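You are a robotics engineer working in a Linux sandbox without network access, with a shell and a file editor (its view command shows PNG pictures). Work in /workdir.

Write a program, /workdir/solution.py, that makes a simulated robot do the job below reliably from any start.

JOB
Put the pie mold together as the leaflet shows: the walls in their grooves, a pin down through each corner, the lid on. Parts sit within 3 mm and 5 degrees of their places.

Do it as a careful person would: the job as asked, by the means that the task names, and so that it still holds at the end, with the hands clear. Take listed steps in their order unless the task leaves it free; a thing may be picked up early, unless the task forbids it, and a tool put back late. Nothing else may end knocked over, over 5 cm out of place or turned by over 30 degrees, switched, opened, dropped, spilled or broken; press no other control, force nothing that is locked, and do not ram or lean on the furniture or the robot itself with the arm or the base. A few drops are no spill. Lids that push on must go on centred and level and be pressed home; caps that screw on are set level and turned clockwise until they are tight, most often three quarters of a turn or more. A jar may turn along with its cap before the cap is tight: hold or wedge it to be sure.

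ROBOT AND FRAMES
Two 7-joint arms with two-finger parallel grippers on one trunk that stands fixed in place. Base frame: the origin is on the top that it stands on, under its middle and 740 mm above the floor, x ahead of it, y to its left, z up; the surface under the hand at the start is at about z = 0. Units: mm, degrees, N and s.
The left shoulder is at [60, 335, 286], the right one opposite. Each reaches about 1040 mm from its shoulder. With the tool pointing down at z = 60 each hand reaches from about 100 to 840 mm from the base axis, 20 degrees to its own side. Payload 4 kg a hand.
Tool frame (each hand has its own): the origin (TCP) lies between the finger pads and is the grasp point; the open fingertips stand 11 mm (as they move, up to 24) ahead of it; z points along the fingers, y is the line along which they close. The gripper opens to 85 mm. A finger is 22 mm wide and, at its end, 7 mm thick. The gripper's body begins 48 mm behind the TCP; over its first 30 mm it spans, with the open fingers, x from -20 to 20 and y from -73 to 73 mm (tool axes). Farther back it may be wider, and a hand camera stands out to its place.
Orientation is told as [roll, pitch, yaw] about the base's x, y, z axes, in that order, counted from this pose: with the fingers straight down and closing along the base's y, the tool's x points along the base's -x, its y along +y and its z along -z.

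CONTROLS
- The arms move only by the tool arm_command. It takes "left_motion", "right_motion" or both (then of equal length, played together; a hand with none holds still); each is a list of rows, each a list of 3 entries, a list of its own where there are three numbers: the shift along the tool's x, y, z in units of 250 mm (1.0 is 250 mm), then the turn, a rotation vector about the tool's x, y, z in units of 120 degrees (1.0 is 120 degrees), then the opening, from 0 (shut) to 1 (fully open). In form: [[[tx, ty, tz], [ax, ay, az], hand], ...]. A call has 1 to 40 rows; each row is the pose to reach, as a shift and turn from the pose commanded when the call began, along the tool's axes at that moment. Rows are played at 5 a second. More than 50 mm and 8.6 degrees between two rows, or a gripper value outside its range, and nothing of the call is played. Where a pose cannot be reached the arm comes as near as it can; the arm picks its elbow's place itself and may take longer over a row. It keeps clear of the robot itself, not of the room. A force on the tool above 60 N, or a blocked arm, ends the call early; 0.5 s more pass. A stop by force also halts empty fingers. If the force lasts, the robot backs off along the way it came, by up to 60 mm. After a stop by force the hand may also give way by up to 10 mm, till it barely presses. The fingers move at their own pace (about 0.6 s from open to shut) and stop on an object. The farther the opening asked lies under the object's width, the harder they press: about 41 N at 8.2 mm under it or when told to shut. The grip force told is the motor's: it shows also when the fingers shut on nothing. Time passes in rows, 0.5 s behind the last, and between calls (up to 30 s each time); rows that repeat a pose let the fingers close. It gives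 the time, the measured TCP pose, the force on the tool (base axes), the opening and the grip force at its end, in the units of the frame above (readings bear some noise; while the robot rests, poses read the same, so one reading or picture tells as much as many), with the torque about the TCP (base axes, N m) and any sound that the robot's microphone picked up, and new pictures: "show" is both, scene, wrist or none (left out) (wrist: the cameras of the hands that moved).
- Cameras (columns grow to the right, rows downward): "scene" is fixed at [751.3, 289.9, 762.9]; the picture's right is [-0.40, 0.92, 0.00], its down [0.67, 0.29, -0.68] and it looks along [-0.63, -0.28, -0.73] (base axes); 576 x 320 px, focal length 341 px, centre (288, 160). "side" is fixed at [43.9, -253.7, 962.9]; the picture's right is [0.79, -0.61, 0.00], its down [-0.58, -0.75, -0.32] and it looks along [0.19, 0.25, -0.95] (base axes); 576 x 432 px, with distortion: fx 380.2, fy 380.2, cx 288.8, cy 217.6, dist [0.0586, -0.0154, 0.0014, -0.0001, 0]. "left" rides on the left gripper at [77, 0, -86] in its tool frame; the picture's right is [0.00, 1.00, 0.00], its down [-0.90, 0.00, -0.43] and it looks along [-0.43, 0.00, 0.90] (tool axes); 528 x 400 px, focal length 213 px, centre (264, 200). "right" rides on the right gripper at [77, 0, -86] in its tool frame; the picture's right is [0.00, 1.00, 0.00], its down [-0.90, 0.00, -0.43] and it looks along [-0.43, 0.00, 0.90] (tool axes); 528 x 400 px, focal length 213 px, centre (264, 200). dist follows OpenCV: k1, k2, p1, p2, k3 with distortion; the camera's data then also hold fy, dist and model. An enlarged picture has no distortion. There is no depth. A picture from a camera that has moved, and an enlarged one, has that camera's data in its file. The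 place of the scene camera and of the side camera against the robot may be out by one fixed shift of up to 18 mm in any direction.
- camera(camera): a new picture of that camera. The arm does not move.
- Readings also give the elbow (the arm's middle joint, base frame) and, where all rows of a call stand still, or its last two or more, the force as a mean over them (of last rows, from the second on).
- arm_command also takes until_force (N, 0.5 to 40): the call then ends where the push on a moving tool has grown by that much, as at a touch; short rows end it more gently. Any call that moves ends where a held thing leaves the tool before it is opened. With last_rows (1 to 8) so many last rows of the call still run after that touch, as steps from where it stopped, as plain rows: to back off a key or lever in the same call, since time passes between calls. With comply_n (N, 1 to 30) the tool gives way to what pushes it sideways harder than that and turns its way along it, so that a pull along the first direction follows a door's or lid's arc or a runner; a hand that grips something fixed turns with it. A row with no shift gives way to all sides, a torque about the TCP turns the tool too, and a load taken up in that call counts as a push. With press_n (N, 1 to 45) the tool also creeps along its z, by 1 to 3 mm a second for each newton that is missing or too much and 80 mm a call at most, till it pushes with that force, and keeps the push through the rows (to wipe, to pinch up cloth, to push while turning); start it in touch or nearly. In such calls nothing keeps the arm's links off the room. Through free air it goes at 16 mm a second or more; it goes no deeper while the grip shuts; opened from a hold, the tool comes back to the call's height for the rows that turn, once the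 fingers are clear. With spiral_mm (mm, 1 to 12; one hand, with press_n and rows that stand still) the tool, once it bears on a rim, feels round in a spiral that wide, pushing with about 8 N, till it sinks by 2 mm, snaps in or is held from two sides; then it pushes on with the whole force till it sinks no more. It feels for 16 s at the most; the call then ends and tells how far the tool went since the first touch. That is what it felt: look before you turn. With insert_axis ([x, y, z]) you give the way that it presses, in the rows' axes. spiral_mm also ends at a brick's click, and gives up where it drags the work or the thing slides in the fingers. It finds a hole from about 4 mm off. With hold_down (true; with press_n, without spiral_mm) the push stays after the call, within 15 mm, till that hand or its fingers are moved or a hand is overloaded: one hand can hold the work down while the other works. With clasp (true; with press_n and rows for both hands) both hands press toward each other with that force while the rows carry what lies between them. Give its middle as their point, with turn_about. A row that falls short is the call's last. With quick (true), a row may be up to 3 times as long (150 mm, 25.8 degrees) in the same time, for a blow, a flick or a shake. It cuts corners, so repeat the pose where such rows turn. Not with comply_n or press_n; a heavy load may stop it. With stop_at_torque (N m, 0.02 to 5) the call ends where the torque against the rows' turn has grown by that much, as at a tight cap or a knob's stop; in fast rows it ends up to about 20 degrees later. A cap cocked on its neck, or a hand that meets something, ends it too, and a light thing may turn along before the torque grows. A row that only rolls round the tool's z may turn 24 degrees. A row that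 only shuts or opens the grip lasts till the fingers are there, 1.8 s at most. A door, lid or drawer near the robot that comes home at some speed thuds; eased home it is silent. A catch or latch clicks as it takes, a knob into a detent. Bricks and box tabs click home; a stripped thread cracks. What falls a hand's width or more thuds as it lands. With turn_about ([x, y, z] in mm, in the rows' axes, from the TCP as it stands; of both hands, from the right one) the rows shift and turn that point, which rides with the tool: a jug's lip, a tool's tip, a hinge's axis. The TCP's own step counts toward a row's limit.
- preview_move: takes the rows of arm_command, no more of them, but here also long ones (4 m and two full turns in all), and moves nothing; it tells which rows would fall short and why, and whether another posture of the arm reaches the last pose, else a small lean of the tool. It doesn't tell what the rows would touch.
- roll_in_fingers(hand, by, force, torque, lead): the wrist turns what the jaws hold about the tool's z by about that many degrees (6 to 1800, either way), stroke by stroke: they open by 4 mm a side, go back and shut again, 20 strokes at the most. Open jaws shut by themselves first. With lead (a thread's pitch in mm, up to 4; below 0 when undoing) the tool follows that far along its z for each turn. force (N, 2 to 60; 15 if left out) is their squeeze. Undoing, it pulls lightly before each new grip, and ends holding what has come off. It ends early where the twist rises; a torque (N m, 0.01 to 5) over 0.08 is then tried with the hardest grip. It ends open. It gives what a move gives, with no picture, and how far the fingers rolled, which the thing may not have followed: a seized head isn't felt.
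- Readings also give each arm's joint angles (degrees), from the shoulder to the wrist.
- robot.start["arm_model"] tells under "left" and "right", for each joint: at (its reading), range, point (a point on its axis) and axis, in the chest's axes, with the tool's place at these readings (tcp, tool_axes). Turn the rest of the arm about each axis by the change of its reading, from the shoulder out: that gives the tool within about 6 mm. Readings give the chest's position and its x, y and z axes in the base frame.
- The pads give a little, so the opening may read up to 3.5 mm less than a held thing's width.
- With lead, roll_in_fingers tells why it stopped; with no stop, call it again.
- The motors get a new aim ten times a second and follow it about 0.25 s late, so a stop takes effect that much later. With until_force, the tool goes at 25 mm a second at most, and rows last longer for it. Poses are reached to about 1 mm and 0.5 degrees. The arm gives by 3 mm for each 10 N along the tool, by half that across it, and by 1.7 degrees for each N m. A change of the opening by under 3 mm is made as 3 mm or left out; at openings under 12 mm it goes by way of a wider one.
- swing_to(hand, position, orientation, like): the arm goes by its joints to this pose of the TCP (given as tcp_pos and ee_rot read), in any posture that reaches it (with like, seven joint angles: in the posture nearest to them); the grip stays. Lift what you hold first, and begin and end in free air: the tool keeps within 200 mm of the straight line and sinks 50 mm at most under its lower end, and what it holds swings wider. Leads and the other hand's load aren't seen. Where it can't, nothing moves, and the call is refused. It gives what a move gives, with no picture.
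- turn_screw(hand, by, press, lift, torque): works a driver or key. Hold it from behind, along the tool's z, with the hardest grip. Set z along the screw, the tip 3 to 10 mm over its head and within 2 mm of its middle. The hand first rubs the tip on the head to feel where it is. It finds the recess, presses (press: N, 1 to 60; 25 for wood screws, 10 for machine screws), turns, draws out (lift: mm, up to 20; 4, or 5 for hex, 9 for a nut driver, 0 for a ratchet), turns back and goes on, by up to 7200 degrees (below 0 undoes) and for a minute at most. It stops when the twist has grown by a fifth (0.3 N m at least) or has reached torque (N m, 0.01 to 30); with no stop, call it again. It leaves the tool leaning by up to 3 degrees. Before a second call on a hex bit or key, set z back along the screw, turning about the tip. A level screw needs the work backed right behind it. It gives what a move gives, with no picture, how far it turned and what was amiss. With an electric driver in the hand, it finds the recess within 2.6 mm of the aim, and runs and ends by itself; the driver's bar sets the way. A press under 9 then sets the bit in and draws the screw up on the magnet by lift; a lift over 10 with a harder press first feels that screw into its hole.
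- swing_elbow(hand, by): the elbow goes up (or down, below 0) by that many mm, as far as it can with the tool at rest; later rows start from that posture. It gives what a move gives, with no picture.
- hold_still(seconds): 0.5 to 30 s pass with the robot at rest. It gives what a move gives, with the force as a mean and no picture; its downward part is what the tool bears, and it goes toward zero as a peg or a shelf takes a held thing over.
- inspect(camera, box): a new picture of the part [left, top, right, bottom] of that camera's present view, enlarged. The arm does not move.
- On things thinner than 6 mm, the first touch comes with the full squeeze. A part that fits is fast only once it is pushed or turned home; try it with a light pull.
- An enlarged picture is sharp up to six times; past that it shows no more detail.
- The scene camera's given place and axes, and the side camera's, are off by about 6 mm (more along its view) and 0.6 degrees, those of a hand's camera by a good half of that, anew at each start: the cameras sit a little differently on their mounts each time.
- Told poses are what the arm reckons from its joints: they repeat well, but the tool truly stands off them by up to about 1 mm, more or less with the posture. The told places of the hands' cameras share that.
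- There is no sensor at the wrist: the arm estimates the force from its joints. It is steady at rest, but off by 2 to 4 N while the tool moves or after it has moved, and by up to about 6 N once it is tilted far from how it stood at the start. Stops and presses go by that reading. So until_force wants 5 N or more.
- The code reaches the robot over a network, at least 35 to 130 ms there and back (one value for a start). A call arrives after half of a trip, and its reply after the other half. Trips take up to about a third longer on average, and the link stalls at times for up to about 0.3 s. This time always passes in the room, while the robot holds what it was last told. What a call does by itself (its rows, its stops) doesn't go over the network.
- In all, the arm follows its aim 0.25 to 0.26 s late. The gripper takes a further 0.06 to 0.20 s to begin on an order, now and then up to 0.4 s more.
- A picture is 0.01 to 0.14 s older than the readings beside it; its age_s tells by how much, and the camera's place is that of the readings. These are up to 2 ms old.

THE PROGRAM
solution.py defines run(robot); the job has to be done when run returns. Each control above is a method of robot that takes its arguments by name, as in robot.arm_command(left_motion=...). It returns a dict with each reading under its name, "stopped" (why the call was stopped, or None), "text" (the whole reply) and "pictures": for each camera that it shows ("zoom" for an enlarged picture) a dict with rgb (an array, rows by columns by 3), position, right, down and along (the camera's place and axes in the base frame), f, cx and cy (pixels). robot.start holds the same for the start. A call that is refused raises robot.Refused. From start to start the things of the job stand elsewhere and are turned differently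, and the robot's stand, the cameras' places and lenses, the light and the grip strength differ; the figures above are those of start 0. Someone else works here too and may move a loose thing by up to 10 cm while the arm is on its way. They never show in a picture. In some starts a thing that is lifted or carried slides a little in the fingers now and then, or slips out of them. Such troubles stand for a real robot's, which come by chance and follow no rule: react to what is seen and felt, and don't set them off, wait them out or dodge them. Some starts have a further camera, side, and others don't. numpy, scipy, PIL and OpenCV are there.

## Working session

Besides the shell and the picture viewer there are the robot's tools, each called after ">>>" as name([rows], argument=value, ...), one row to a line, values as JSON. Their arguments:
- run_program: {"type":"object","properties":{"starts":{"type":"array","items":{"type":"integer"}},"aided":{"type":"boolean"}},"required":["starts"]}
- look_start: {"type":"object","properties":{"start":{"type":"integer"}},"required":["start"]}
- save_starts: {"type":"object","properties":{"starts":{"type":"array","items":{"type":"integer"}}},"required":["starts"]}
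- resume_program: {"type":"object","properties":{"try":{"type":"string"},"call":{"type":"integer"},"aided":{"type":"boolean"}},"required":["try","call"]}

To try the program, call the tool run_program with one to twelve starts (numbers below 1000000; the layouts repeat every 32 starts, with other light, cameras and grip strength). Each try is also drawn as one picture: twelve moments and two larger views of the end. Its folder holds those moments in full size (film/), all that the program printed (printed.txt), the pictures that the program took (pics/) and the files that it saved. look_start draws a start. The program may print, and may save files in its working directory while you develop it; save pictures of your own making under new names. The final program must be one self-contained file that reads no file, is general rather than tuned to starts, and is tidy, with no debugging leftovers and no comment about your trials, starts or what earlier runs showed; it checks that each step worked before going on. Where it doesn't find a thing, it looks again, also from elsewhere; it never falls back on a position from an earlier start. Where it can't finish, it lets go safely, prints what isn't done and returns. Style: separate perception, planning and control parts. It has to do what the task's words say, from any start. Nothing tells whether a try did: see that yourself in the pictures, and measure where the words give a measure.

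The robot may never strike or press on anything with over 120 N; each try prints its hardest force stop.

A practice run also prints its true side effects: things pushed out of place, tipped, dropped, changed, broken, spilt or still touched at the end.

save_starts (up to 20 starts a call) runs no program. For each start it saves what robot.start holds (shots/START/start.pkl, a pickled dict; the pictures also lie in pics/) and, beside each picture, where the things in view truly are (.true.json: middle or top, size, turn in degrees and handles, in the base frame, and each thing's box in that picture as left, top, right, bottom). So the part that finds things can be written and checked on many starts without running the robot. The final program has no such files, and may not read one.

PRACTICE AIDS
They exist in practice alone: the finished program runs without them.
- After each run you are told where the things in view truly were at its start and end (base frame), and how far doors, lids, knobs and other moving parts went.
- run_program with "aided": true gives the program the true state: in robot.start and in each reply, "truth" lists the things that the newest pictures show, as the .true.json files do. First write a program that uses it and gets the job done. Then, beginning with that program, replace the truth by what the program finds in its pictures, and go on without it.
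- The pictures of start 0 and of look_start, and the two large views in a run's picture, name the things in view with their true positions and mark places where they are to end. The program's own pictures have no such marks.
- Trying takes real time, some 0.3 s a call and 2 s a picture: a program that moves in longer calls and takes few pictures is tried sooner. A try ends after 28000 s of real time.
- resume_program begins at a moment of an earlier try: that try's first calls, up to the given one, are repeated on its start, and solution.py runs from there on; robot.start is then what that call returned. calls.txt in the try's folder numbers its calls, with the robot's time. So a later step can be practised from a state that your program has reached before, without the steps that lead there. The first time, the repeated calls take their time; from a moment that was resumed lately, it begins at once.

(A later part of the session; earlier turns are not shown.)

>>> run_program(starts=[151,152,153,154,155,156,157,158,159,160], aided=true)

```text
start 151: the program ran to its end; ended at 1744 s after 1239 calls; force stops 0; side effects: none; picture: runs/036_start151/film.png
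truly, at the start (base frame, mm): pie mold base middle [230.0, 72.0, 4.0], turned -93.0 degrees; long mold wall middle [377.0, 215.0, 41.0], turned -97.0 degrees; short mold wall middle [242.0, -189.0, 41.0], turned -3.0 degrees; long mold wall middle [268.0, 482.0, 10.0], turned -144.0 degrees; short mold wall middle [297.0, -286.0, 33.0], turned -31.0 degrees; corner pin middle [226.0, 240.0, 42.0], turned -90.0 degrees; corner pin middle [291.0, 241.0, 42.0], turned -90.0 degrees; corner pin middle [211.0, -79.0, 42.0], turned -90.0 degrees; corner pin middle [276.0, -79.0, 42.0], turned -90.0 degrees; pie mold lid middle [357.0, -155.0, 24.0], turned -90.0 degrees; leaflet middle [523.0, 26.0, 133.0], turned -90.0 degrees; chocolate cookie middle [844.0, 129.0, 119.0], turned -96.0 degrees; mold parts board middle [295.0, 310.0, 17.0], turned -90.0 degrees; cherry cookie middle [850.0, 39.0, 119.0], turned -78.0 degrees; mold parts board middle [295.0, -150.0, 17.0], turned -90.0 degrees; sweet bun middle [872.0, -17.0, 284.0]
truly, at the end (base frame, mm): pie mold base middle [233.0, 70.0, 4.0], turned -92.0 degrees; long mold wall middle [159.0, 72.0, 10.0], turned -91.0 degrees; short mold wall middle [237.0, -144.0, 15.0], turned -27.0 degrees; long mold wall middle [307.0, 9.0, 18.0], turned 112.0 degrees; short mold wall middle [262.0, 129.0, 12.0], turned 117.0 degrees; corner pin middle [227.0, 39.0, 14.0], turned -15.0 degrees; corner pin middle [300.0, 98.0, 12.0], turned -64.0 degrees; corner pin middle [188.0, -142.0, 15.0], turned -71.0 degrees; corner pin middle [191.0, -113.0, 15.0], turned 78.0 degrees; pie mold lid middle [356.0, -155.0, 24.0], turned -90.0 degrees; mold parts board middle [294.0, -150.0, 17.0], turned -90.0 degrees; leaflet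 middle [523.0, 26.0, 133.0], turned -90.0 degrees; mold parts board middle [295.0, 310.0, 17.0], turned -90.0 degrees
DROP long [301. 180. 161.]
setback: the left arm was stopped: the held thing left the tool
DROP pin [290. 230. 181.]
setback: the left arm was stopped: the held thing left the tool
DROP pin [267.  92. 182.]
setback: the right arm was stopped: the held thing left the tool
DROP pin [278. 165. 184.]
setback: the right arm was stopped: the held thing left the tool
setback: a corner pin does not go into a socket
setback: the right arm finds no way to its work
setback: the right arm finds no way to its work
setback: the right arm finds no way to its work
setback: the right arm finds no way to its work
setback: the right arm finds no way to its work
setback: the right arm finds no way to its work
setback: the right arm finds no way to its work
setback: the right arm finds no way to its work
setback: the right arm finds no way to its work
setback: the right arm finds no way to its work
setback: the right arm finds no way to its work
setback: the right arm finds no way to its work
setback: the right arm finds no way to its work
setback: the right arm finds no way to its work
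setback: the right arm finds no way to its work
setback: the right arm finds no way to its work
setback: the right arm finds no way to its work
setback: the right arm finds no way to its work
setback: the right arm finds no way to its work
setback: the right arm finds no way to its work
setback: the right arm finds no way to its work
not in place: long wall, long wall, short wall, short wall, corner pin, corner pin, corner pin, corner pin, lid

start 152: the program ran to its end; ended at 2588 s after 1808 calls; force stops 0; side effects: none; picture: runs/036_start152/film.png
truly, at the start (base frame, mm): pie mold base middle [254.0, 22.0, 4.0], turned -92.0 degrees; long mold wall middle [295.0, 254.0, 41.0], turned 0.0 degrees; short mold wall middle [245.0, -206.0, 41.0], turned 0.0 degrees; long mold wall middle [357.0, 373.0, 33.0], turned -7.0 degrees; short mold wall middle [143.0, -246.0, 7.0], turned -129.0 degrees; corner pin middle [226.0, 191.0, 42.0], turned -90.0 degrees; corner pin middle [291.0, 191.0, 42.0], turned -90.0 degrees; corner pin middle [211.0, -129.0, 42.0], turned -90.0 degrees; corner pin middle [276.0, -129.0, 42.0], turned -90.0 degrees; pie mold lid middle [357.0, -205.0, 24.0], turned -90.0 degrees; leaflet middle [548.0, 37.0, 133.0], turned -82.0 degrees; mold parts board middle [295.0, -200.0, 17.0], turned -90.0 degrees; mold parts board middle [295.0, 260.0, 17.0], turned -90.0 degrees; chocolate cookie middle [844.0, 79.0, 119.0], turned -96.0 degrees; cherry cookie middle [850.0, -11.0, 119.0], turned -78.0 degrees
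truly, at the end (base frame, mm): pie mold base middle [254.0, 22.0, 4.0], turned -92.0 degrees; long mold wall middle [295.0, 21.0, 37.0], turned 88.0 degrees; short mold wall middle [251.0, -59.0, 37.0], turned -1.0 degrees; long mold wall middle [214.0, 23.0, 37.0], turned -92.0 degrees; short mold wall middle [257.0, 103.0, 37.0], turned 178.0 degrees; corner pin middle [213.0, 109.0, 54.0], turned -90.0 degrees; corner pin middle [302.0, 105.0, 54.0], turned -92.0 degrees; corner pin middle [208.0, -62.0, 54.0], turned -17.0 degrees; corner pin middle [296.0, -63.0, 54.0], turned -82.0 degrees; pie mold lid middle [254.0, 21.0, 79.0], turned 87.0 degrees; leaflet middle [548.0, 37.0, 133.0], turned -82.0 degrees; mold parts board middle [309.0, -204.0, 17.0], turned -86.0 degrees; mold parts board middle [295.0, 260.0, 17.0], turned -90.0 degrees
setback: the fingers missed a short wall
DROP pin [298. 175. 182.]
setback: the right arm was stopped: the held thing left the tool
DROP pin [ 211. -102.  181.]
setback: the left arm was stopped: the held thing left the tool
setback: the mold is not where it was
setback: the mold is not where it was
setback: the mold is not where it was
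setback: the mold is not where it was
setback: the fingers missed a corner pin
setback: a corner pin has moved
setback: a corner pin has moved
setback: a corner pin has moved
setback: a corner pin has moved
DROP lid [270. -10. 146.]
setback: the left arm was stopped: the held thing left the tool
the pie mold is together

start 153: the program ran to its end; ended at 1603 s after 1055 calls; force stops 0; side effects: none; picture: runs/036_start153/film.png
truly, at the start (base frame, mm): pie mold base middle [253.0, 91.0, 4.0], turned -82.0 degrees; long mold wall middle [295.0, 304.0, 41.0], turned 0.0 degrees; short mold wall middle [180.0, -182.0, 39.0], turned -172.0 degrees; long mold wall middle [391.0, 395.0, 41.0], turned 167.0 degrees; short mold wall middle [320.0, -242.0, 41.0], turned 59.0 degrees; corner pin middle [226.0, 241.0, 42.0], turned -90.0 degrees; corner pin middle [291.0, 241.0, 42.0], turned -90.0 degrees; corner pin middle [211.0, -79.0, 42.0], turned -90.0 degrees; corner pin middle [276.0, -79.0, 42.0], turned -90.0 degrees; pie mold lid middle [373.0, -35.0, 23.0], turned -90.0 degrees; leaflet middle [546.0, 83.0, 133.0], turned -95.0 degrees; mold parts board middle [295.0, -150.0, 17.0], turned -90.0 degrees; mold parts board middle [295.0, 310.0, 17.0], turned -90.0 degrees; sweet bun middle [857.0, 109.0, 286.0]
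truly, at the end (base frame, mm): pie mold base middle [253.0, 91.0, 4.0], turned -82.0 degrees; long mold wall middle [213.0, 85.0, 37.0], turned -82.0 degrees; short mold wall middle [242.0, 172.0, 37.0], turned -171.0 degrees; long mold wall middle [293.0, 97.0, 37.0], turned 98.0 degrees; short mold wall middle [265.0, 11.0, 37.0], turned 8.0 degrees; corner pin middle [197.0, 169.0, 54.0], turned -81.0 degrees; corner pin middle [285.0, 183.0, 54.0], turned -79.0 degrees; corner pin middle [221.0, 0.0, 54.0], turned -80.0 degrees; corner pin middle [310.0, 14.0, 54.0], turned -6.0 degrees; pie mold lid middle [253.0, 91.0, 79.0], turned -82.0 degrees; leaflet middle [546.0, 83.0, 133.0], turned -95.0 degrees; mold parts board middle [295.0, 310.0, 17.0], turned -90.0 degrees; mold parts board middle [295.0, -150.0, 17.0], turned -90.0 degrees
DROP short [ 295. -136.  169.]
setback: the left arm was stopped: the held thing left the tool
DROP pin [302. -20. 182.]
setback: the left arm was stopped: the held thing left the tool
DROP pin [314.  13. 197.]
setback: the left arm was stopped: the held thing left the tool
DROP pin [229. -34. 141.]
setback: the right arm was stopped: the held thing left the tool
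the pie mold is together

start 154: the program ran to its end; ended at 1298 s after 851 calls; force stops 0; side effects: none; picture: runs/036_start154/film.png
truly, at the start (base frame, mm): pie mold base middle [201.0, 139.0, 4.0], turned -97.0 degrees; long mold wall middle [245.0, 354.0, 41.0], turned 0.0 degrees; short mold wall middle [154.0, -119.0, 41.0], turned -173.0 degrees; long mold wall middle [300.0, 476.0, 33.0], turned -3.0 degrees; short mold wall middle [74.0, -197.0, 33.0], turned -32.0 degrees; corner pin middle [176.0, 291.0, 42.0], turned -90.0 degrees; corner pin middle [241.0, 291.0, 42.0], turned -90.0 degrees; corner pin middle [161.0, -29.0, 42.0], turned -90.0 degrees; corner pin middle [226.0, -29.0, 42.0], turned -90.0 degrees; pie mold lid middle [307.0, -105.0, 24.0], turned -90.0 degrees; leaflet middle [496.0, 148.0, 133.0], turned -83.0 degrees; mold parts board middle [245.0, -100.0, 17.0], turned -90.0 degrees; mold parts board middle [245.0, 360.0, 17.0], turned -90.0 degrees; chocolate cookie middle [794.0, 179.0, 119.0], turned -96.0 degrees; sweet bun middle [822.0, 33.0, 284.0]; chip cookie middle [807.0, 0.0, 119.0], turned -83.0 degrees
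truly, at the end (base frame, mm): pie mold base middle [201.0, 139.0, 4.0], turned -97.0 degrees; long mold wall middle [241.0, 134.0, 37.0], turned 83.0 degrees; short mold wall middle [190.0, 58.0, 37.0], turned -7.0 degrees; long mold wall middle [160.0, 145.0, 37.0], turned -97.0 degrees; short mold wall middle [211.0, 220.0, 37.0], turned 172.0 degrees; corner pin middle [168.0, 230.0, 54.0], turned -92.0 degrees; corner pin middle [256.0, 218.0, 54.0], turned -36.0 degrees; corner pin middle [145.0, 61.0, 54.0], turned -94.0 degrees; corner pin middle [233.0, 48.0, 54.0], turned -98.0 degrees; pie mold lid middle [200.0, 139.0, 79.0], turned -97.0 degrees; leaflet middle [496.0, 148.0, 133.0], turned -83.0 degrees; mold parts board middle [245.0, -100.0, 17.0], turned -90.0 degrees; mold parts board middle [245.0, 370.0, 17.0], turned -90.0 degrees
DROP pin [162. -28. 116.]
setback: the right arm was stopped: the held thing left the tool
DROP lid [276. -36. 146.]
setback: the right arm was stopped: the held thing left the tool
the pie mold is together

start 155: the program ran to its end; ended at 1531 s after 1020 calls; force stops 0; side effects: none; picture: runs/036_start155/film.png
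truly, at the start (base frame, mm): pie mold base middle [260.0, 86.0, 4.0], turned -75.0 degrees; long mold wall middle [388.0, 239.0, 41.0], turned 86.0 degrees; short mold wall middle [245.0, -156.0, 41.0], turned 0.0 degrees; long mold wall middle [343.0, 439.0, 33.0], turned 0.0 degrees; short mold wall middle [92.0, -182.0, 33.0], turned -114.0 degrees; corner pin middle [226.0, 240.0, 42.0], turned -90.0 degrees; corner pin middle [291.0, 241.0, 42.0], turned -90.0 degrees; corner pin middle [211.0, -79.0, 42.0], turned -90.0 degrees; corner pin middle [276.0, -79.0, 42.0], turned -90.0 degrees; pie mold lid middle [390.0, -203.0, 24.0], turned -6.0 degrees; leaflet middle [541.0, 102.0, 133.0], turned -92.0 degrees; mold parts board middle [295.0, 310.0, 17.0], turned -90.0 degrees; mold parts board middle [295.0, -150.0, 17.0], turned -90.0 degrees; sweet bun middle [857.0, 109.0, 286.0]; chocolate cookie middle [844.0, 129.0, 119.0], turned -96.0 degrees
truly, at the end (base frame, mm): pie mold base middle [259.0, 85.0, 4.0], turned -76.0 degrees; long mold wall middle [299.0, 94.0, 37.0], turned 104.0 degrees; short mold wall middle [279.0, 7.0, 37.0], turned 14.0 degrees; long mold wall middle [219.0, 75.0, 37.0], turned -76.0 degrees; short mold wall middle [240.0, 164.0, 37.0], turned -167.0 degrees; corner pin middle [196.0, 157.0, 54.0], turned 73.0 degrees; corner pin middle [283.0, 178.0, 54.0], turned -76.0 degrees; corner pin middle [236.0, -8.0, 54.0], turned -75.0 degrees; corner pin middle [323.0, 13.0, 54.0], turned -79.0 degrees; pie mold lid middle [258.0, 86.0, 79.0], turned 104.0 degrees; leaflet middle [541.0, 102.0, 133.0], turned -92.0 degrees; mold parts board middle [295.0, -150.0, 17.0], turned -90.0 degrees; mold parts board middle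 [295.0, 310.0, 17.0], turned -90.0 degrees
DROP long [365. 210. 170.]
setback: the left arm was stopped: the held thing left the tool
DROP short [183.  32. 170.]
setback: the left arm was stopped: the held thing left the tool
DROP short [160. -18. 168.]
setback: the right arm was stopped: the held thing left the tool
DROP pin [291. 203. 181.]
setback: the left arm was stopped: the held thing left the tool
the pie mold is together

start 156: the program ran to its end; ended at 2025 s after 1319 calls; force stops 0; side effects: none; picture: runs/036_start156/film.png
truly, at the start (base frame, mm): pie mold base middle [267.0, 18.0, 4.0], turned -88.0 degrees; long mold wall middle [330.0, 119.0, 33.0], turned -6.0 degrees; short mold wall middle [263.0, -323.0, 12.0], turned -74.0 degrees; long mold wall middle [316.0, 284.0, 41.0], turned 177.0 degrees; short mold wall middle [170.0, -331.0, 33.0], turned 143.0 degrees; corner pin middle [226.0, 190.0, 42.0], turned -90.0 degrees; corner pin middle [291.0, 191.0, 42.0], turned -90.0 degrees; corner pin middle [211.0, -129.0, 42.0], turned -90.0 degrees; corner pin middle [276.0, -129.0, 42.0], turned -90.0 degrees; pie mold lid middle [374.0, -142.0, 24.0], turned -92.0 degrees; leaflet middle [548.0, 42.0, 133.0], turned -91.0 degrees; mold parts board middle [295.0, 260.0, 17.0], turned -90.0 degrees; mold parts board middle [295.0, -200.0, 17.0], turned -90.0 degrees; chocolate cookie middle [844.0, 79.0, 119.0], turned -96.0 degrees; chip cookie middle [857.0, -100.0, 119.0], turned -83.0 degrees
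truly, at the end (base frame, mm): pie mold base middle [267.0, 18.0, 4.0], turned -88.0 degrees; long mold wall middle [226.0, 16.0, 37.0], turned -88.0 degrees; short mold wall middle [264.0, 99.0, 37.0], turned -178.0 degrees; long mold wall middle [308.0, 19.0, 37.0], turned 92.0 degrees; short mold wall middle [270.0, -63.0, 37.0], turned 2.0 degrees; corner pin middle [219.0, 101.0, 54.0], turned -88.0 degrees; corner pin middle [309.0, 105.0, 54.0], turned -94.0 degrees; corner pin middle [226.0, -69.0, 54.0], turned -88.0 degrees; corner pin middle [315.0, -66.0, 54.0], turned 17.0 degrees; pie mold lid middle [267.0, 18.0, 79.0], turned -88.0 degrees; mold parts board middle [295.0, -200.0, 17.0], turned -90.0 degrees; leaflet middle [548.0, 42.0, 133.0], turned -91.0 degrees; mold parts board middle [295.0, 260.0, 17.0], turned -90.0 degrees
DROP long [308. 192. 169.]
setback: the left arm was stopped: the held thing left the tool
setback: a long wall cannot be taken
DROP short [ 257. -167.  174.]
setback: the left arm was stopped: the held thing left the tool
DROP pin [321. -68. 198.]
setback: the right arm was stopped: the held thing left the tool
DROP pin [303. 131. 181.]
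setback: the left arm was stopped: the held thing left the tool
the pie mold is together

start 157: the program ran to its end; ended at 1691 s after 1101 calls; force stops 0; side effects: none; picture: runs/036_start157/film.png
truly, at the start (base frame, mm): pie mold base middle [265.0, 76.0, 4.0], turned -93.0 degrees; long mold wall middle [221.0, 190.0, 33.0], turned 179.0 degrees; short mold wall middle [245.0, -156.0, 41.0], turned 0.0 degrees; long mold wall middle [365.0, 372.0, 41.0], turned -81.0 degrees; short mold wall middle [185.0, -262.0, 33.0], turned -35.0 degrees; corner pin middle [226.0, 241.0, 42.0], turned -90.0 degrees; corner pin middle [291.0, 241.0, 42.0], turned -90.0 degrees; corner pin middle [211.0, -79.0, 42.0], turned -90.0 degrees; corner pin middle [276.0, -79.0, 42.0], turned -90.0 degrees; pie mold lid middle [361.0, -72.0, 24.0], turned 81.0 degrees; leaflet middle [547.0, 114.0, 133.0], turned -93.0 degrees; mold parts board middle [295.0, -150.0, 17.0], turned -90.0 degrees; mold parts board middle [295.0, 310.0, 17.0], turned -90.0 degrees; sweet bun middle [857.0, 109.0, 286.0]; chocolate cookie middle [844.0, 129.0, 119.0], turned -96.0 degrees
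truly, at the end (base frame, mm): pie mold base middle [265.0, 76.0, 4.0], turned -93.0 degrees; long mold wall middle [306.0, 73.0, 37.0], turned 87.0 degrees; short mold wall middle [270.0, 157.0, 37.0], turned 176.0 degrees; long mold wall middle [224.0, 78.0, 37.0], turned -93.0 degrees; short mold wall middle [261.0, -5.0, 37.0], turned -3.0 degrees; corner pin middle [225.0, 164.0, 54.0], turned -94.0 degrees; corner pin middle [315.0, 158.0, 54.0], turned -62.0 degrees; corner pin middle [216.0, -7.0, 54.0], turned -92.0 degrees; corner pin middle [305.0, -11.0, 54.0], turned -89.0 degrees; pie mold lid middle [265.0, 76.0, 79.0], turned 87.0 degrees; mold parts board middle [295.0, -150.0, 17.0], turned -90.0 degrees; leaflet middle [547.0, 114.0, 133.0], turned -93.0 degrees; mold parts board middle [295.0, 310.0, 17.0], turned -90.0 degrees
DROP long [211. 172. 170.]
setback: the right arm was stopped: the held thing left the tool
DROP short [ 249. -117.  170.]
setback: the left arm was stopped: the held thing left the tool
DROP short [299.  78. 192.]
setback: the right arm was stopped: the held thing left the tool
DROP pin [295. -47. 181.]
setback: the right arm was stopped: the held thing left the tool
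the pie mold is together

start 158: the program ran to its end; ended at 1573 s after 1076 calls; force stops 0; side effects: none; picture: runs/036_start158/film.png
truly, at the start (base frame, mm): pie mold base middle [185.0, 137.0, 4.0], turned -66.0 degrees; long mold wall middle [245.0, 354.0, 41.0], turned 0.0 degrees; short mold wall middle [78.0, -140.0, 33.0], turned 8.0 degrees; long mold wall middle [246.0, 496.0, 33.0], turned -1.0 degrees; short mold wall middle [280.0, -240.0, 33.0], turned 45.0 degrees; corner pin middle [176.0, 291.0, 42.0], turned -90.0 degrees; corner pin middle [241.0, 291.0, 42.0], turned -90.0 degrees; corner pin middle [161.0, -29.0, 42.0], turned -90.0 degrees; corner pin middle [226.0, -29.0, 42.0], turned -90.0 degrees; pie mold lid middle [320.0, 22.0, 24.0], turned -69.0 degrees; leaflet middle [495.0, 130.0, 133.0], turned -90.0 degrees; chocolate cookie middle [794.0, 179.0, 119.0], turned -96.0 degrees; mold parts board middle [245.0, -100.0, 17.0], turned -90.0 degrees; cherry cookie middle [800.0, 89.0, 119.0], turned -78.0 degrees; mold parts board middle [245.0, 360.0, 17.0], turned -90.0 degrees; chip cookie middle [807.0, 0.0, 119.0], turned -83.0 degrees
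truly, at the end (base frame, mm): pie mold base middle [185.0, 137.0, 4.0], turned -65.0 degrees; long mold wall middle [222.0, 154.0, 37.0], turned 114.0 degrees; short mold wall middle [220.0, 63.0, 37.0], turned 24.0 degrees; long mold wall middle [148.0, 120.0, 37.0], turned -65.0 degrees; short mold wall middle [152.0, 210.0, 37.0], turned -155.0 degrees; corner pin middle [109.0, 196.0, 54.0], turned -62.0 degrees; corner pin middle [190.0, 233.0, 54.0], turned -61.0 degrees; corner pin middle [181.0, 41.0, 54.0], turned -94.0 degrees; corner pin middle [262.0, 77.0, 54.0], turned -98.0 degrees; pie mold lid middle [187.0, 136.0, 79.0], turned 114.0 degrees; leaflet middle [495.0, 130.0, 133.0], turned -90.0 degrees; mold parts board middle [245.0, -100.0, 17.0], turned -90.0 degrees; mold parts board middle [245.0, 371.0, 17.0], turned -90.0 degrees
DROP lid [289. -89. 147.]
setback: the left arm was stopped: the held thing left the tool
DROP short [232.  16. 169.]
setback: the left arm was stopped: the held thing left the tool
DROP lid [277. -40. 146.]
setback: the right arm was stopped: the held thing left the tool
DROP lid [195. 119. 146.]
setback: the right arm was stopped: the held thing left the tool
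the pie mold is together

start 159: the program ran to its end; ended at 3458 s after 2262 calls; force stops 0; side effects: mold side is still touched; picture: runs/036_start159/film.png
truly, at the start (base frame, mm): pie mold base middle [234.0, 74.0, 4.0], turned -93.0 degrees; long mold wall middle [295.0, 304.0, 41.0], turned 0.0 degrees; short mold wall middle [238.0, -265.0, 17.0], turned -161.0 degrees; long mold wall middle [389.0, 451.0, 33.0], turned 150.0 degrees; short mold wall middle [200.0, -251.0, 11.0], turned 7.0 degrees; corner pin middle [226.0, 241.0, 42.0], turned -90.0 degrees; corner pin middle [291.0, 241.0, 42.0], turned -90.0 degrees; corner pin middle [210.0, -79.0, 42.0], turned -90.0 degrees; corner pin middle [276.0, -79.0, 42.0], turned -90.0 degrees; pie mold lid middle [369.0, -91.0, 24.0], turned -108.0 degrees; leaflet middle [548.0, 31.0, 133.0], turned -91.0 degrees; mold parts board middle [295.0, 310.0, 17.0], turned -90.0 degrees; mold parts board middle [295.0, -150.0, 17.0], turned -90.0 degrees
truly, at the end (base frame, mm): pie mold base middle [233.0, 74.0, 4.0], turned -93.0 degrees; long mold wall middle [101.0, -62.0, 42.0], turned -46.0 degrees; short mold wall middle [369.0, 151.0, 33.0], turned 135.0 degrees; long mold wall middle [274.0, 72.0, 37.0], turned 87.0 degrees; short mold wall middle [133.0, 207.0, 8.0], turned -48.0 degrees; corner pin middle [226.0, 240.0, 42.0], turned -90.0 degrees; corner pin middle [291.0, 241.0, 42.0], turned -90.0 degrees; corner pin middle [211.0, -79.0, 42.0], turned -90.0 degrees; corner pin middle [276.0, -79.0, 42.0], turned -90.0 degrees; pie mold lid middle [369.0, -91.0, 24.0], turned -108.0 degrees; leaflet middle [548.0, 31.0, 133.0], turned -91.0 degrees; mold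 parts board middle [295.0, -150.0, 17.0], turned -90.0 degrees; mold parts board middle [295.0, 310.0, 17.0], turned -90.0 degrees
DROP short [244. 154. 171.]
setback: the right arm was stopped: the held thing left the tool
a long wall does not sit in its place
setback: a short wall cannot be taken
setback: a long wall cannot be taken
setback: no long wall is in sight
setback: a long wall is not where it seemed
setback: no long wall is in sight
setback: a long wall is not where it seemed
setback: a long wall cannot be taken
setback: no long wall is in sight
setback: a long wall cannot be taken
setback: a long wall cannot be taken
setback: a long wall is not where it seemed
setback: a long wall is not where it seemed
setback: no long wall is in sight
setback: a long wall is not where it seemed
setback: a long wall cannot be taken
setback: no long wall is in sight
setback: no long wall is in sight
setback: a long wall has moved
setback: a long wall is not where it seemed
setback: a long wall is not where it seemed
not in place: long wall, short wall, short wall, corner pin, corner pin, corner pin, corner pin, lid

start 160: the program ran to its end; ended at 4876 s after 3060 calls; force stops 0; side effects: none; picture: runs/036_start160/film.png
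truly, at the start (base frame, mm): pie mold base middle [257.0, 92.0, 4.0], turned -104.0 degrees; long mold wall middle [295.0, 304.0, 41.0], turned 0.0 degrees; short mold wall middle [264.0, -289.0, 33.0], turned 20.0 degrees; long mold wall middle [298.0, 438.0, 33.0], turned -173.0 degrees; short mold wall middle [131.0, -201.0, 33.0], turned 62.0 degrees; corner pin middle [226.0, 241.0, 42.0], turned -90.0 degrees; corner pin middle [291.0, 241.0, 42.0], turned -90.0 degrees; corner pin middle [211.0, -79.0, 42.0], turned -90.0 degrees; corner pin middle [276.0, -79.0, 42.0], turned -90.0 degrees; pie mold lid middle [357.0, -155.0, 24.0], turned -90.0 degrees; leaflet middle [540.0, -57.0, 133.0], turned -87.0 degrees; mold parts board middle [295.0, -150.0, 17.0], turned -90.0 degrees; mold parts board middle [295.0, 310.0, 17.0], turned -90.0 degrees
truly, at the end (base frame, mm): pie mold base middle [257.0, 91.0, 4.0], turned -104.0 degrees; long mold wall middle [296.0, 82.0, 37.0], turned 76.0 degrees; short mold wall middle [276.0, 170.0, 37.0], turned 166.0 degrees; long mold wall middle [217.0, 101.0, 37.0], turned -104.0 degrees; short mold wall middle [237.0, 13.0, 37.0], turned -14.0 degrees; corner pin middle [234.0, 185.0, 54.0], turned -74.0 degrees; corner pin middle [280.0, -2.0, 54.0], turned -30.0 degrees; corner pin middle [320.0, 163.0, 54.0], turned -148.0 degrees; corner pin middle [193.0, 19.0, 54.0], turned 31.0 degrees; pie mold lid middle [257.0, 91.0, 79.0], turned -104.0 degrees; mold parts board middle [296.0, -156.0, 17.0], turned -92.0 degrees; leaflet middle [540.0, -57.0, 133.0], turned -87.0 degrees; mold parts board middle [295.0, 310.0, 17.0], turned -90.0 degrees
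DROP pin [314. 191. 182.]
setback: the left arm was stopped: the held thing left the tool
DROP pin [280. -82. 182.]
setback: the left arm was stopped: the held thing left the tool
setback: the right arm was stopped: stopped in row 7 (right hand): the held thing left the tool; the commanded pose is now the measured one
DROP long [ 294. -315.   93.]
setback: the right arm was stopped: the held thing left the tool
DROP pin [281.  -0. 197.]
setback: the right arm was stopped: the held thing left the tool
a short wall does not sit in its place
setback: the right arm was stopped: stopped in row 6 (right hand): the held thing left the tool; the commanded pose is now the measured one
setback: the left arm was stopped: stopped in row 3 (left hand): the held thing left the tool; the commanded pose is now the measured one
setback: a short wall is not where it seemed
setback: the left arm was stopped: stopped in row 6 (left hand): the held thing left the tool; the commanded pose is now the measured one
setback: a corner pin slipped out of the fingers
the pie mold is together
```

```bash
cd /workdir; W=170 dev/L 151 | grep -E "fit|set down|SETBACK|DROP|drag|swing|exit \[-?[1-9]" | sed -E 's/np.float64//; s/array//' | cut -c1-220 | tail -n +8 | head -34
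```

```text
552 fit pin 0.81 [288.3 242.4 42.2] yaw=-0.1 lean=2.4 <[-0.7 0.4 0.2] 0 t5> left 6.3
575 DROP pin left [290. 229.8 181.3]
640 fit pin 0.80 [290.1 238.9 42.2] yaw=-0.4 lean=1.5 <[-0.9 -0.1 0.2] 0 t4> left 6.2
698 fit pin 0.73 [210.4 -80.6 42.] yaw=-0.2 lean=2.2 <[-0.6 -1.6 0.] 0 t2> left 6.6
756 fit pin 0.81 [224.5 241.5 42.1] yaw=-0.1 lean=0.6 <[-0.5 0.5 0.1] 0 t3> right 7.8
786 DROP pin right [267.4 92.2 181.7]
860 fit pin 0.75 [221.6 42.9 14.4] yaw=75.2 lean=88.5 <[-1.4 0.9 0.4] 0 t90> left 200.0
868 fit pin 0.70 [278.1 153.3 55.2] yaw=-3.6 lean=0.2 <[0.1 -0.7 1.2] 0 t0> left 22.8
894 DROP pin right [277.9 164.7 183.5]
1110 fit pin 0.88 [270.7 -12.9 53.8] yaw=-0.3 lean=8.6 <[1.7 3.1 -0.2] 0 t1> right 18.7
1147 SETBACK a corner pin does not go into a socket 
1151 swing refused right it found no way there; nothing moved [22. -0. 23. 38. -0. 108. -90.] [27. -4. -0. 94. -0. 91. 108.]
1151 swing refused right it found no way there; nothing moved [22. -0. 23. 38. -0. 108. -90.] [45. 9. -0. 79. 0. 92. 105.]
1151 swing refused right it found no way there; nothing moved [22. -0. 23. 38. -0. 108. -90.] [5. 1. -0. 88. 0. 91. 100.]
1151 SETBACK the right arm finds no way to its work 
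1151 swing refused right it found no way there; nothing moved [22. -0. 23. 38. -0. 108. -90.] [27. -4. -0. 94. -0. 91. 108.]
1151 swing refused right it found no way there; nothing moved [22. -0. 23. 38. -0. 108. -90.] [45. 9. -0. 79. 0. 92. 105.]
1151 swing refused right it found no way there; nothing moved [22. -0. 23. 38. -0. 108. -90.] [5. 1. -0. 88. 0. 91. 100.]
1151 SETBACK the right arm finds no way to its work 
1151 swing refused right it found no way there; nothing moved [22. -0. 23. 38. -0. 108. -90.] [27. -4. -0. 94. -0. 91. 108.]
1151 swing refused right it found no way there; nothing moved [22. -0. 23. 38. -0. 108. -90.] [45. 9. -0. 79. 0. 92. 105.]
1151 swing refused right it found no way there; nothing moved [22. -0. 23. 38. -0. 108. -90.] [5. 1. -0. 88. 0. 91. 100.]
1151 SETBACK the right arm finds no way to its work 
1151 swing refused right it found no way there; nothing moved [22. -0. 23. 38. -0. 108. -90.] [27. -4. -0. 94. -0. 91. 108.]
1151 swing refused right it found no way there; nothing moved [22. -0. 23. 38. -0. 108. -90.] [45. 9. -0. 79. 0. 92. 105.]
1151 swing refused right it found no way there; nothing moved [22. -0. 23. 38. -0. 108. -90.] [5. 1. -0. 88. 0. 91. 100.]
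1151 SETBACK the right arm finds no way to its work 
1151 swing refused right it found no way there; nothing moved [22. -0. 23. 38. -0. 108. -90.] [27. -4. -0. 94. -0. 91. 108.]
1151 swing refused right it found no way there; nothing moved [22. -0. 23. 38. -0. 108. -90.] [45. 9. -0. 79. 0. 92. 105.]
1151 swing refused right it found no way there; nothing moved [22. -0. 23. 38. -0. 108. -90.] [5. 1. -0. 88. 0. 91. 100.]
1151 SETBACK the right arm finds no way to its work 
1151 swing refused right it found no way there; nothing moved [22. -0. 23. 38. -0. 108. -90.] [27. -4. -0. 94. -0. 91. 108.]
1151 swing refused right it found no way there; nothing moved [22. -0. 23. 38. -0. 108. -90.] [45. 9. -0. 79. 0. 92. 105.]
1151 swing refused right it found no way there; nothing moved [22. -0. 23. 38. -0. 108. -90.] [5. 1. -0. 88. 0. 91. 100.]
```

```bash
cd /workdir; W=200 dev/L 159 | grep -E "fit|set down|SETBACK|DROP|drag|sits|find" | sed -E 's/np.float64//; s/array//' | cut -c1-200 | sed -n 8,60p
```

```text
126 fit long 0.55 [294.4 304.3 42.2] yaw=-180.0 lean=0.3 <[-0.6 0.3 1.2] 0 t0> left 3.3
193 sits long 0.61 [274.2 71.6 36.1] yaw=-92.5 lean=0.4 <[-0.8 -0.4 -0.9] 0 t0> [0.4 -0.5 -0.3] 0.3
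193 sits long 0.63 [192.7 75.9 37.] yaw=87.2 lean=0.7 <[-0.3 -0.1 0.] 0 t0> [0.2 0.3 -0.3] 0.3
193 fit short 0.53 [238.2 -264.4 15.3] yaw=19.3 lean=67.8 <[0.2 0.6 -1.7] 0 t72> right 15.9
307 sits long 0.61 [273.9 72.5 35.6] yaw=-92.6 lean=0.9 <[-1.1 0.5 -1.4] 0 t0> [0.2 0.3 -0.9] 0.9
307 sits long 0.63 [192.4 76.5 37.1] yaw=86.9 lean=0.8 <[-0.6 0.5 0.1] -0 t0> [-0.1 0.4 -0.3] 0.3
307 sits short 0.64 [228.8 -6.6 36.4] yaw=177.4 lean=1.0 <[-0.2 0.4 -0.6] 0 t0> [-0.4 -0.2 -0.6] 0.6
307 fit short 0.54 [200.3 -251. 10.5] yaw=-173.6 lean=91.6 <[0.3 0. -0.5] -1 t92> left 3.4
347 DROP short right [244.4 153.9 170.8]
403 find ['lid 0.71 [369.4 -90.6 23.6] yaw=71.5 lean=0.9 <[0.4 0.4 -0.4] -0 t0>']
403 find ['pin 0.80 [211.1 -77.7 42.1] yaw=0.2 lean=1.4 <[0.1 1.3 0.1] 0 t2>', 'pin 0.75 [290.7 241.4 42.1] yaw=-0.0 lean=0.9 <[-0.3 0.4 0.1] 0 t2>', 'pin 0.75 [226.1 240.5 42.1] yaw=-0.0 lean=0.5 <[0
403 find ['short 0.55 [132.5 207.9 2.4] yaw=-47.5 lean=90.0 <[-0.5 0.9 -5.6] -179 t94>']
411 sits long 0.10 [274.2 70.6 33.4] yaw=-92.6 lean=1.6 <[-0.8 -1.4 -3.6] 0 t0> [1.1 -1.6 -3.1] 3.1
411 sits long 0.61 [192.1 76.2 36.1] yaw=86.9 lean=0.4 <[-0.9 0.2 -0.9] -0 t0> [0.1 0.3 -0.9] 0.9
411 sits short 0.66 [228.6 -6.8 36.5] yaw=177.4 lean=0.6 <[-0.4 0.2 -0.5] 0 t0> [-0.2 -0.4 -0.2] 0.2
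420 sits long 0.40 [258.7 65.2 38.3] yaw=-92.8 lean=157.6 <[-16.3 -6.8 1.3] 0 t0> [-14.4 -7. 1.9] 68.8
438 fit short 0.65 [229.3 -6.7 37.] yaw=177.4 lean=0.1 <[0.3 0.3 0.] 0 t0> left 200.0
446 fit short 0.62 [229.3 -6.4 36.7] yaw=177.4 lean=0.0 <[0.3 0.6 -0.3] 0 t0> left 200.0
454 sits long 0.61 [192.1 76.2 36.1] yaw=86.9 lean=0.4 <[-0.9 0.2 -0.9] -0 t0> [0.1 0.3 -0.9] 0.9
454 SETBACK a short wall cannot be taken 
508 find ['lid 0.67 [369.4 -90.6 24.] yaw=71.4 lean=0.6 <[0.4 0.4 0.] -1 t0>']
508 find ['pin 0.80 [226.1 241.2 42.1] yaw=-0.1 lean=0.3 <[0.1 1.2 0.1] 0 t2>', 'pin 0.79 [276.9 -78.3 42.] yaw=0.3 lean=1.9 <[0.9 0.7 0.] 0 t2>', 'pin 0.78 [291.3 241.3 42.2] yaw=-0.1 lean=1.9 <[0.3 
508 find ['long 0.55 [307.8 71.4 9.8] yaw=-93.0 lean=90.6 <[0.8 1.4 -0.2] 0 t90>', 'long 0.50 [242.4 79.3 11.4] yaw=-92.9 lean=89.2 <[-32.6 7.3 -25.6] 0 t0>']
508 find ['short 0.52 [132.6 208.9 2.8] yaw=-48.0 lean=87.4 <[-0.4 1.9 -5.2] -180 t94>', 'short 0.48 [191.5 37.9 38.9] yaw=83.9 lean=4.3 <[-37.5 44.9 1.9] -93 t0>']
544 fit short 0.38 [190.8 36.3 37.] yaw=87.1 lean=0.5 <[-38.2 43.3 -0.] -90 t0> left 16.1
566 set down at [133. -87. 0.] 135.0
576 fit long 0.39 [243.4 79. 12.2] yaw=-94.5 lean=97.4 <[-31.6 7. -24.8] -2 t0> left 200.0
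587 SETBACK a long wall cannot be taken 
641 find ['lid 0.71 [369.4 -90.6 24.8] yaw=71.6 lean=0.9 <[0.4 0.4 0.8] -0 t0>']
641 find ['pin 0.85 [211.2 -78.4 42.1] yaw=0.1 lean=2.0 <[0.2 0.6 0.1] 0 t2>', 'pin 0.83 [227. 240.4 42.2] yaw=-0.0 lean=1.5 <[1. 0.4 0.2] 0 t2>', 'pin 0.82 [275.9 -79.1 42.3] yaw=-0.2 lean=3.7 <[-0.1
641 find ['long 0.57 [307.7 71.1 10.9] yaw=-92.8 lean=91.6 <[0.7 1.1 0.9] 0 t90>', 'long 0.36 [469.4 -97.9 79.8] yaw=-90.4 lean=76.8 <[162.4 -167.9 69.8] 3 t90>']
641 find ['short 0.53 [228. -34.5 13.5] yaw=-179.3 lean=86.7 <[0. 0.5 0.5] -0 t88>', 'short 0.51 [132.7 207.4 2.4] yaw=-47.4 lean=90.6 <[-0.3 0.4 -5.6] -179 t94>']
641 find ['long 0.31 [482.3 107.5 53.4] yaw=89.7 lean=69.0 <[175.3 37.5 43.4] -177 t90>']
672 find ['lid 0.69 [369.2 -90.8 25.] yaw=71.7 lean=0.8 <[0.2 0.2 1.] -0 t0>']
672 find ['pin 0.87 [226.9 240.1 42.2] yaw=-0.0 lean=1.6 <[0.9 0.1 0.2] 0 t2>', 'pin 0.84 [211.2 -78.4 42.1] yaw=0.1 lean=2.0 <[0.2 0.6 0.1] 0 t2>', 'pin 0.82 [275.5 -79.2 42.3] yaw=-0.2 lean=4.4 <[-0
672 find ['long 0.61 [307.7 71.1 10.7] yaw=-92.8 lean=92.1 <[0.7 1.1 0.7] 0 t90>']
672 find ['short 0.52 [227.7 -34.9 12.6] yaw=-179.3 lean=86.5 <[-0.3 0.1 -0.4] -0 t88>', 'short 0.48 [132.6 207.3 2.] yaw=-47.3 lean=89.3 <[-0.4 0.3 -6.] -179 t94>']
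672 find []
690 fit long 0.70 [307.7 70.9 10.] yaw=-93.0 lean=90.1 <[0.7 0.9 0.] 0 t90> right 15.0
733 set down at [126. 50. 0.] -90.00000000000003
746 fit short 0.73 [228.1 -35. 13.] yaw=-179.5 lean=87.6 <[0.1 0. 0.] -0 t88> left 19.0
784 set down at [367. 147. 0.] -45.00000000000002
798 fit long 0.43 [130.1 50.5 34.1] yaw=-90.1 lean=0.0 <[0.1 0.5 1.1] -0 t0> right 2.6
865 sits long 0.72 [274.8 72.9 37.4] yaw=-92.7 lean=0.1 <[0.8 0.9 0.4] 0 t0> [-0. 0.3 0.1] 0.3
865 SETBACK no long wall is in sight 
919 find ['lid 0.67 [369.6 -90.7 23.4] yaw=71.3 lean=0.5 <[0.6 0.3 -0.6] -1 t0>']
919 find ['pin 0.76 [226.6 241.2 42.1] yaw=0.0 lean=0.3 <[0.6 1.2 0.1] 0 t2>', 'pin 0.76 [212.3 -77.4 42.] yaw=0.0 lean=0.9 <[1.3 1.6 0.] 0 t3>', 'pin 0.75 [291.9 241.6 42.1] yaw=-0.0 lean=2.3 <[0.9 0
919 find ['long 0.34 [280.5 188.4 35.3] yaw=-179.9 lean=25.3 <[6.5 116.4 -1.7] -87 t0>']
919 find ['short 0.51 [132.7 208.2 2.5] yaw=-46.9 lean=89.3 <[-0.3 1.2 -5.5] -179 t94>', 'short 0.49 [369.3 151.4 34.5] yaw=-44.7 lean=0.7 <[0.3 0.4 1.5] 0 t0>']
919 find ['long 0.34 [266.9 188.3 35.5] yaw=-179.8 lean=25.5 <[-7.1 116.3 -1.5] -87 t0>']
928 sits long 0.63 [273.1 72.6 36.7] yaw=-92.5 lean=0.7 <[-0.9 0.6 -0.3] 0 t0> [-0.4 0.1 0.3] 0.7
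928 fit long 0.34 [266.9 188.3 35.5] yaw=-179.8 lean=25.5 <[-7.1 116.3 -1.5] -87 t0> left 5.7
946 SETBACK a long wall is not where it seemed 
```

```bash
cd /workdir; W=200 dev/L 160 | grep -E "fit|set down|SETBACK|DROP|drag" | sed -E 's/np.float64//; s/array//' | cut -c1-125 | sed -n 5,22p; echo; W=200 dev/L 152 | grep -E "fit|set down|SETBACK|DROP|drag|mold 0.[0-3]|hover pin|grip" | sed -E 's/np.float64//; s/array//' | cut -c1-125 | sed -n 14,70p; echo; awk '$1>=1140 && $1<=1151' runs/036_start151/log.txt | sed -E 's/ +/ /g; s/stopped in row.*got//' | cut -c1-150 | head -14;  sed -n 1140,1153p runs/036_start151/calls.txt | tr '\n' ';'
```

```text
380 fit pin 0.73 [275.9 -78.6 42.1] yaw=0.1 lean=1.8 <[-0.1 0.4 0.1] 0 t2> left 5.8
433 fit pin 0.78 [291.6 241.8 41.9] yaw=-0.0 lean=1.0 <[0.6 0.8 -0.1] 0 t2> left 6.0
456 DROP pin left [313.8 190.6 181.7]
529 fit pin 1.00 [303.7 168.8 14.8] yaw=0.2 lean=9.9 <[-4.3 -17.2 -10.2] 0 t44> left 200.0
537 fit pin 0.62 [279.4 -1.7 52.7] yaw=16.0 lean=0.6 <[-0.6 0.3 -1.3] 0 t0> left 23.0
560 DROP pin left [280. -81.6 182.4]
702 fit short 0.68 [275.8 169.8 36.8] yaw=-14.3 lean=0.4 <[-0.2 0.8 -0.2] -0 t0> right 16.3
721 set down at [367. 7. 0.] -45.00000000000002
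732 fit short 0.68 [237.7 13.5 36.5] yaw=165.8 lean=0.3 <[0.7 0.5 -0.5] -0 t0> right 16.1
754 set down at [134. 90. 0.] 89.99999999999999
765 fit long 0.73 [216.7 101.3 36.4] yaw=76.0 lean=0.2 <[-0.3 -0.7 -0.6] -0 t0> right 1.5
785 set down at [134. -70. 0.] 89.99999999999999
868 fit long 0.68 [296.4 81. 35.7] yaw=-104.2 lean=0.1 <[0.4 -0. -1.3] -0 t0> left 2.2
888 set down at [134. -130. 0.] 89.99999999999999
900 fit long 0.68 [172.8 9.6 31.9] yaw=83.7 lean=0.1 <[-0.2 -0.4 -1.1] -0 t0> left 2.7
922 set down at [290. -314. 0.] 0.0
932 fit pin 1.00 [302.3 176.8 7.7] yaw=-100.1 lean=76.4 <[0.3 -0.2 -1.3] 0 t77> right 19.0
958 set down at [370. 184. 7.] -179.87652365662308

504 hover pin 0.82 [284.2 -134.2 42.] yaw=0.3 lean=3.0 <[0.2 -0.2 -0.] 0 t3>
510 grip right 13.7 [0.3 -0.2 -0.5]
549 fit pin 0.78 [290.6 191.1 42.1] yaw=-0.2 lean=1.0 <[-0.4 0.1 0.1] 0 t2> right 6.5
561 hover pin 0.82 [290.9 191.1 42.] yaw=0.0 lean=2.0 <[-0.1 0.1 -0.] 0 t2>
567 grip right 13.7 [-1.3 -0.6 -1.]
572 DROP pin right [297.6 175.2 182.4]
637 fit pin 0.74 [291.4 188.9 42.1] yaw=-0.2 lean=2.8 <[0.4 -0.1 0.1] 0 t4> left 6.1
649 hover pin 0.84 [291.2 189.7 41.9] yaw=-0.5 lean=3.8 <[0.2 0.7 -0.1] 0 t4>
658 grip left 13.7 [0.3 0. 0.3]
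696 fit pin 0.80 [219.1 -137.9 42.2] yaw=-0.2 lean=3.9 <[-0.9 1.1 0.2] 0 t5> left 6.6
708 hover pin 0.81 [219.3 -138.9 41.9] yaw=1.3 lean=5.0 <[-0.7 0.1 -0.1] 0 t5>
714 grip left 13.7 [-0.7 -0.8 1.8]
719 DROP pin left [211.1 -102.2 181.3]
784 fit pin 0.83 [226.6 190. 42.2] yaw=0.1 lean=1.9 <[0.6 -1. 0.2] 0 t2> left 7.3
796 hover pin 0.84 [226. 190.2 42.] yaw=-0.7 lean=2.1 <[0. -0.8 -0.] 0 t2>
803 grip left 13.7 [0.1 -1.1 1.6]
842 fit pin 0.70 [261.9 -116.2 7.5] yaw=153.6 lean=89.4 <[-0.1 0.8 -4.5] 0 t100> left 21.5
854 hover pin 0.70 [262.7 -116.4 10.6] yaw=-67.5 lean=98.6 <[0.7 0.6 -1.4] 0 t100>
863 grip left 4.2 [-1.2 -1.7 1.2]
867 set down at [370. -24. 7.] 179.65900119716767
878 fit pin 0.57 [370.1 9.7 5.7] yaw=-176.9 lean=90.0 <[1.1 -0.3 -1.3] 0 t90> left 14.0
891 hover pin 0.76 [369.2 9.8 7.1] yaw=-101.8 lean=91.6 <[0.2 -0.2 0.1] 0 t90>
900 grip left 13.3 [0. -0.2 0.3]
911 mold 0.27 base 0.00 [254.7 21.4 4.] yaw=88.4 lean=0.0 <[0.7 -0.6 0.] 0 t0>
911 SETBACK the mold is not where it was 
981 mold 0.28 base 0.00 [254.5 21.6 4.] yaw=88.3 lean=0.0 <[0.5 -0.4 0.] 0 t0>
981 SETBACK the mold is not where it was 
1051 mold 0.26 base 0.00 [254.7 21.4 4.] yaw=88.3 lean=0.0 <[0.7 -0.6 -0.] 0 t0>
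1051 SETBACK the mold is not where it was 
1122 mold 0.27 base 0.00 [254.6 21.5 3.9] yaw=88.4 lean=0.0 <[0.6 -0.5 -0.1] 0 t0>
1122 SETBACK the mold is not where it was 
1206 fit pin 0.57 [289.7 189.8 39.7] yaw=-120.1 lean=0.3 <[8.7 17.8 5.7] 0 t72> left 9.6
1220 hover pin 0.50 [287. 178. 41.8] yaw=-118.7 lean=6.1 <[6. 6. 7.8] 0 t72>
1226 grip left 0.0 [1.5 -2. 0.2]
1227 SETBACK the fingers missed a corner pin 
1292 fit pin 0.71 [290.1 194.1 18.2] yaw=-0.2 lean=4.9 <[9.1 22.1 -15.8] 0 t72> left 9.6
1304 hover pin 0.72 [280.5 186.4 24.5] yaw=-9.1 lean=33.0 <[-0.5 14.4 -9.5] 0 t72>
1304 SETBACK a corner pin has moved 
1368 fit pin 0.82 [290.9 188.9 17.9] yaw=-0.4 lean=11.3 <[9.9 16.9 -16.1] 0 t72> left 9.5
1380 hover pin 0.52 [281.2 189.7 24.5] yaw=-11.5 lean=38.1 <[0.2 17.7 -9.5] 0 t72>
1380 SETBACK a corner pin has moved 
1442 fit pin 0.70 [289.5 192.3 17.8] yaw=-0.4 lean=6.4 <[8.5 20.3 -16.2] 0 t72> left 9.7
1454 hover pin 0.47 [283.1 190.1 23.9] yaw=-4.5 lean=28.4 <[2.1 18.1 -10.1] 0 t72>
1454 SETBACK a corner pin has moved 
1517 fit pin 0.78 [290.3 190.9 15.] yaw=-0.8 lean=10.4 <[9.3 18.9 -19.] 0 t72> left 9.6
1529 hover pin 0.73 [281.7 180.9 22.4] yaw=-9.5 lean=39.7 <[0.7 8.9 -11.6] 0 t72>
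1529 SETBACK a corner pin has moved 
1591 fit pin 0.75 [280.7 171.8 34.1] yaw=61.0 lean=72.8 <[-0.3 -0.2 0.1] 0 t72> left 8.9
1603 hover pin 0.77 [280.8 172.5 33.6] yaw=62.0 lean=71.5 <[-0.2 0.5 -0.4] 0 t72>
1609 grip left 13.3 [0.9 0.3 -1.1]
1649 fit lid 0.71 [367.1 -204.3 23.8] yaw=93.2 lean=0.3 <[-0.9 0.7 -0.2] 0 t0> left 1.6
1669 grip left 23.9 [0.1 -0.7 -1.4]
1672 DROP lid left [269.9 -10.4 146.2]
1746 fit lid 0.70 [337.1 -79.3 33.7] yaw=66.1 lean=15.3 <[0.1 -0.3 -0.3] 0 t15> left 2.4
1764 grip left 23.6 [1.3 0.3 0.]

1144 380 feel False [0.3 0.5 0.5] [ 0.7 -0.2 -0.7]
1147 380 load held 0.53 slid [('0.56', '9.9'), ('0.49', '6.2'), ('0.54', '1.9'), ('0.53', '1.1'), ('0.49', '-4.0'), ('0.49', '-4.8')]
1147 380 slid or no bore [0.05 0.03 9.94]
1147 380 SETBACK a corner pin does not go into a socket 
1148 380 feel False [ 0.3 -0.1 0. ] [ 0.9 -0.6 -0.5]
1151 380 swing refused right it found no way there; nothing moved [ 22. -0. 23. 38. -0. 108. -90.] [ 27. -4. -0. 94. -0. 91. 108.]
1151 380 swing refused right it found no way there; nothing moved [ 22. -0. 23. 38. -0. 108. -90.] [ 45. 9. -0. 79. 0. 92. 105.]
1151 381 swing refused right it found no way there; nothing moved [ 22. -0. 23. 38. -0. 108. -90.] [ 5. 1. -0. 88. 0. 91. 100.]
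1151 381 SETBACK the right arm finds no way to its work 
1151 381 swing refused right it found no way there; nothing moved [ 22. -0. 23. 38. -0. 108. -90.] [ 27. -4. -0. 94. -0. 91. 108.]
1151 381 swing refused right it found no way there; nothing moved [ 22. -0. 23. 38. -0. 108. -90.] [ 45. 9. -0. 79. 0. 92. 105.]
1151 381 swing refused right it found no way there; nothing moved [ 22. -0. 23. 38. -0. 108. -90.] [ 5. 1. -0. 88. 0. 91. 100.]
1151 381 SETBACK the right arm finds no way to its work 
1151 381 swing refused right it found no way there; nothing moved [ 22. -0. 23. 38. -0. 108. -90.] [ 27. -4. -0. 94. -0. 91. 108.]
1140 1687.3 s arm_command;1141 1688.2 s arm_command;1142 1689.0 s arm_command;1143 1689.8 s arm_command;1144 1692.2 s arm_command;1145 1693.3 s hold_still;1146 1693.4 s inspect;1147 1693.5 s inspect;1148 1697.0 s arm_command;1149 1697.8 s arm_command;1150 1699.2 s arm_command;1151 1702.4 s swing_to;1152 1713.7 s swing_to;1153 1713.8 s preview_move;
```

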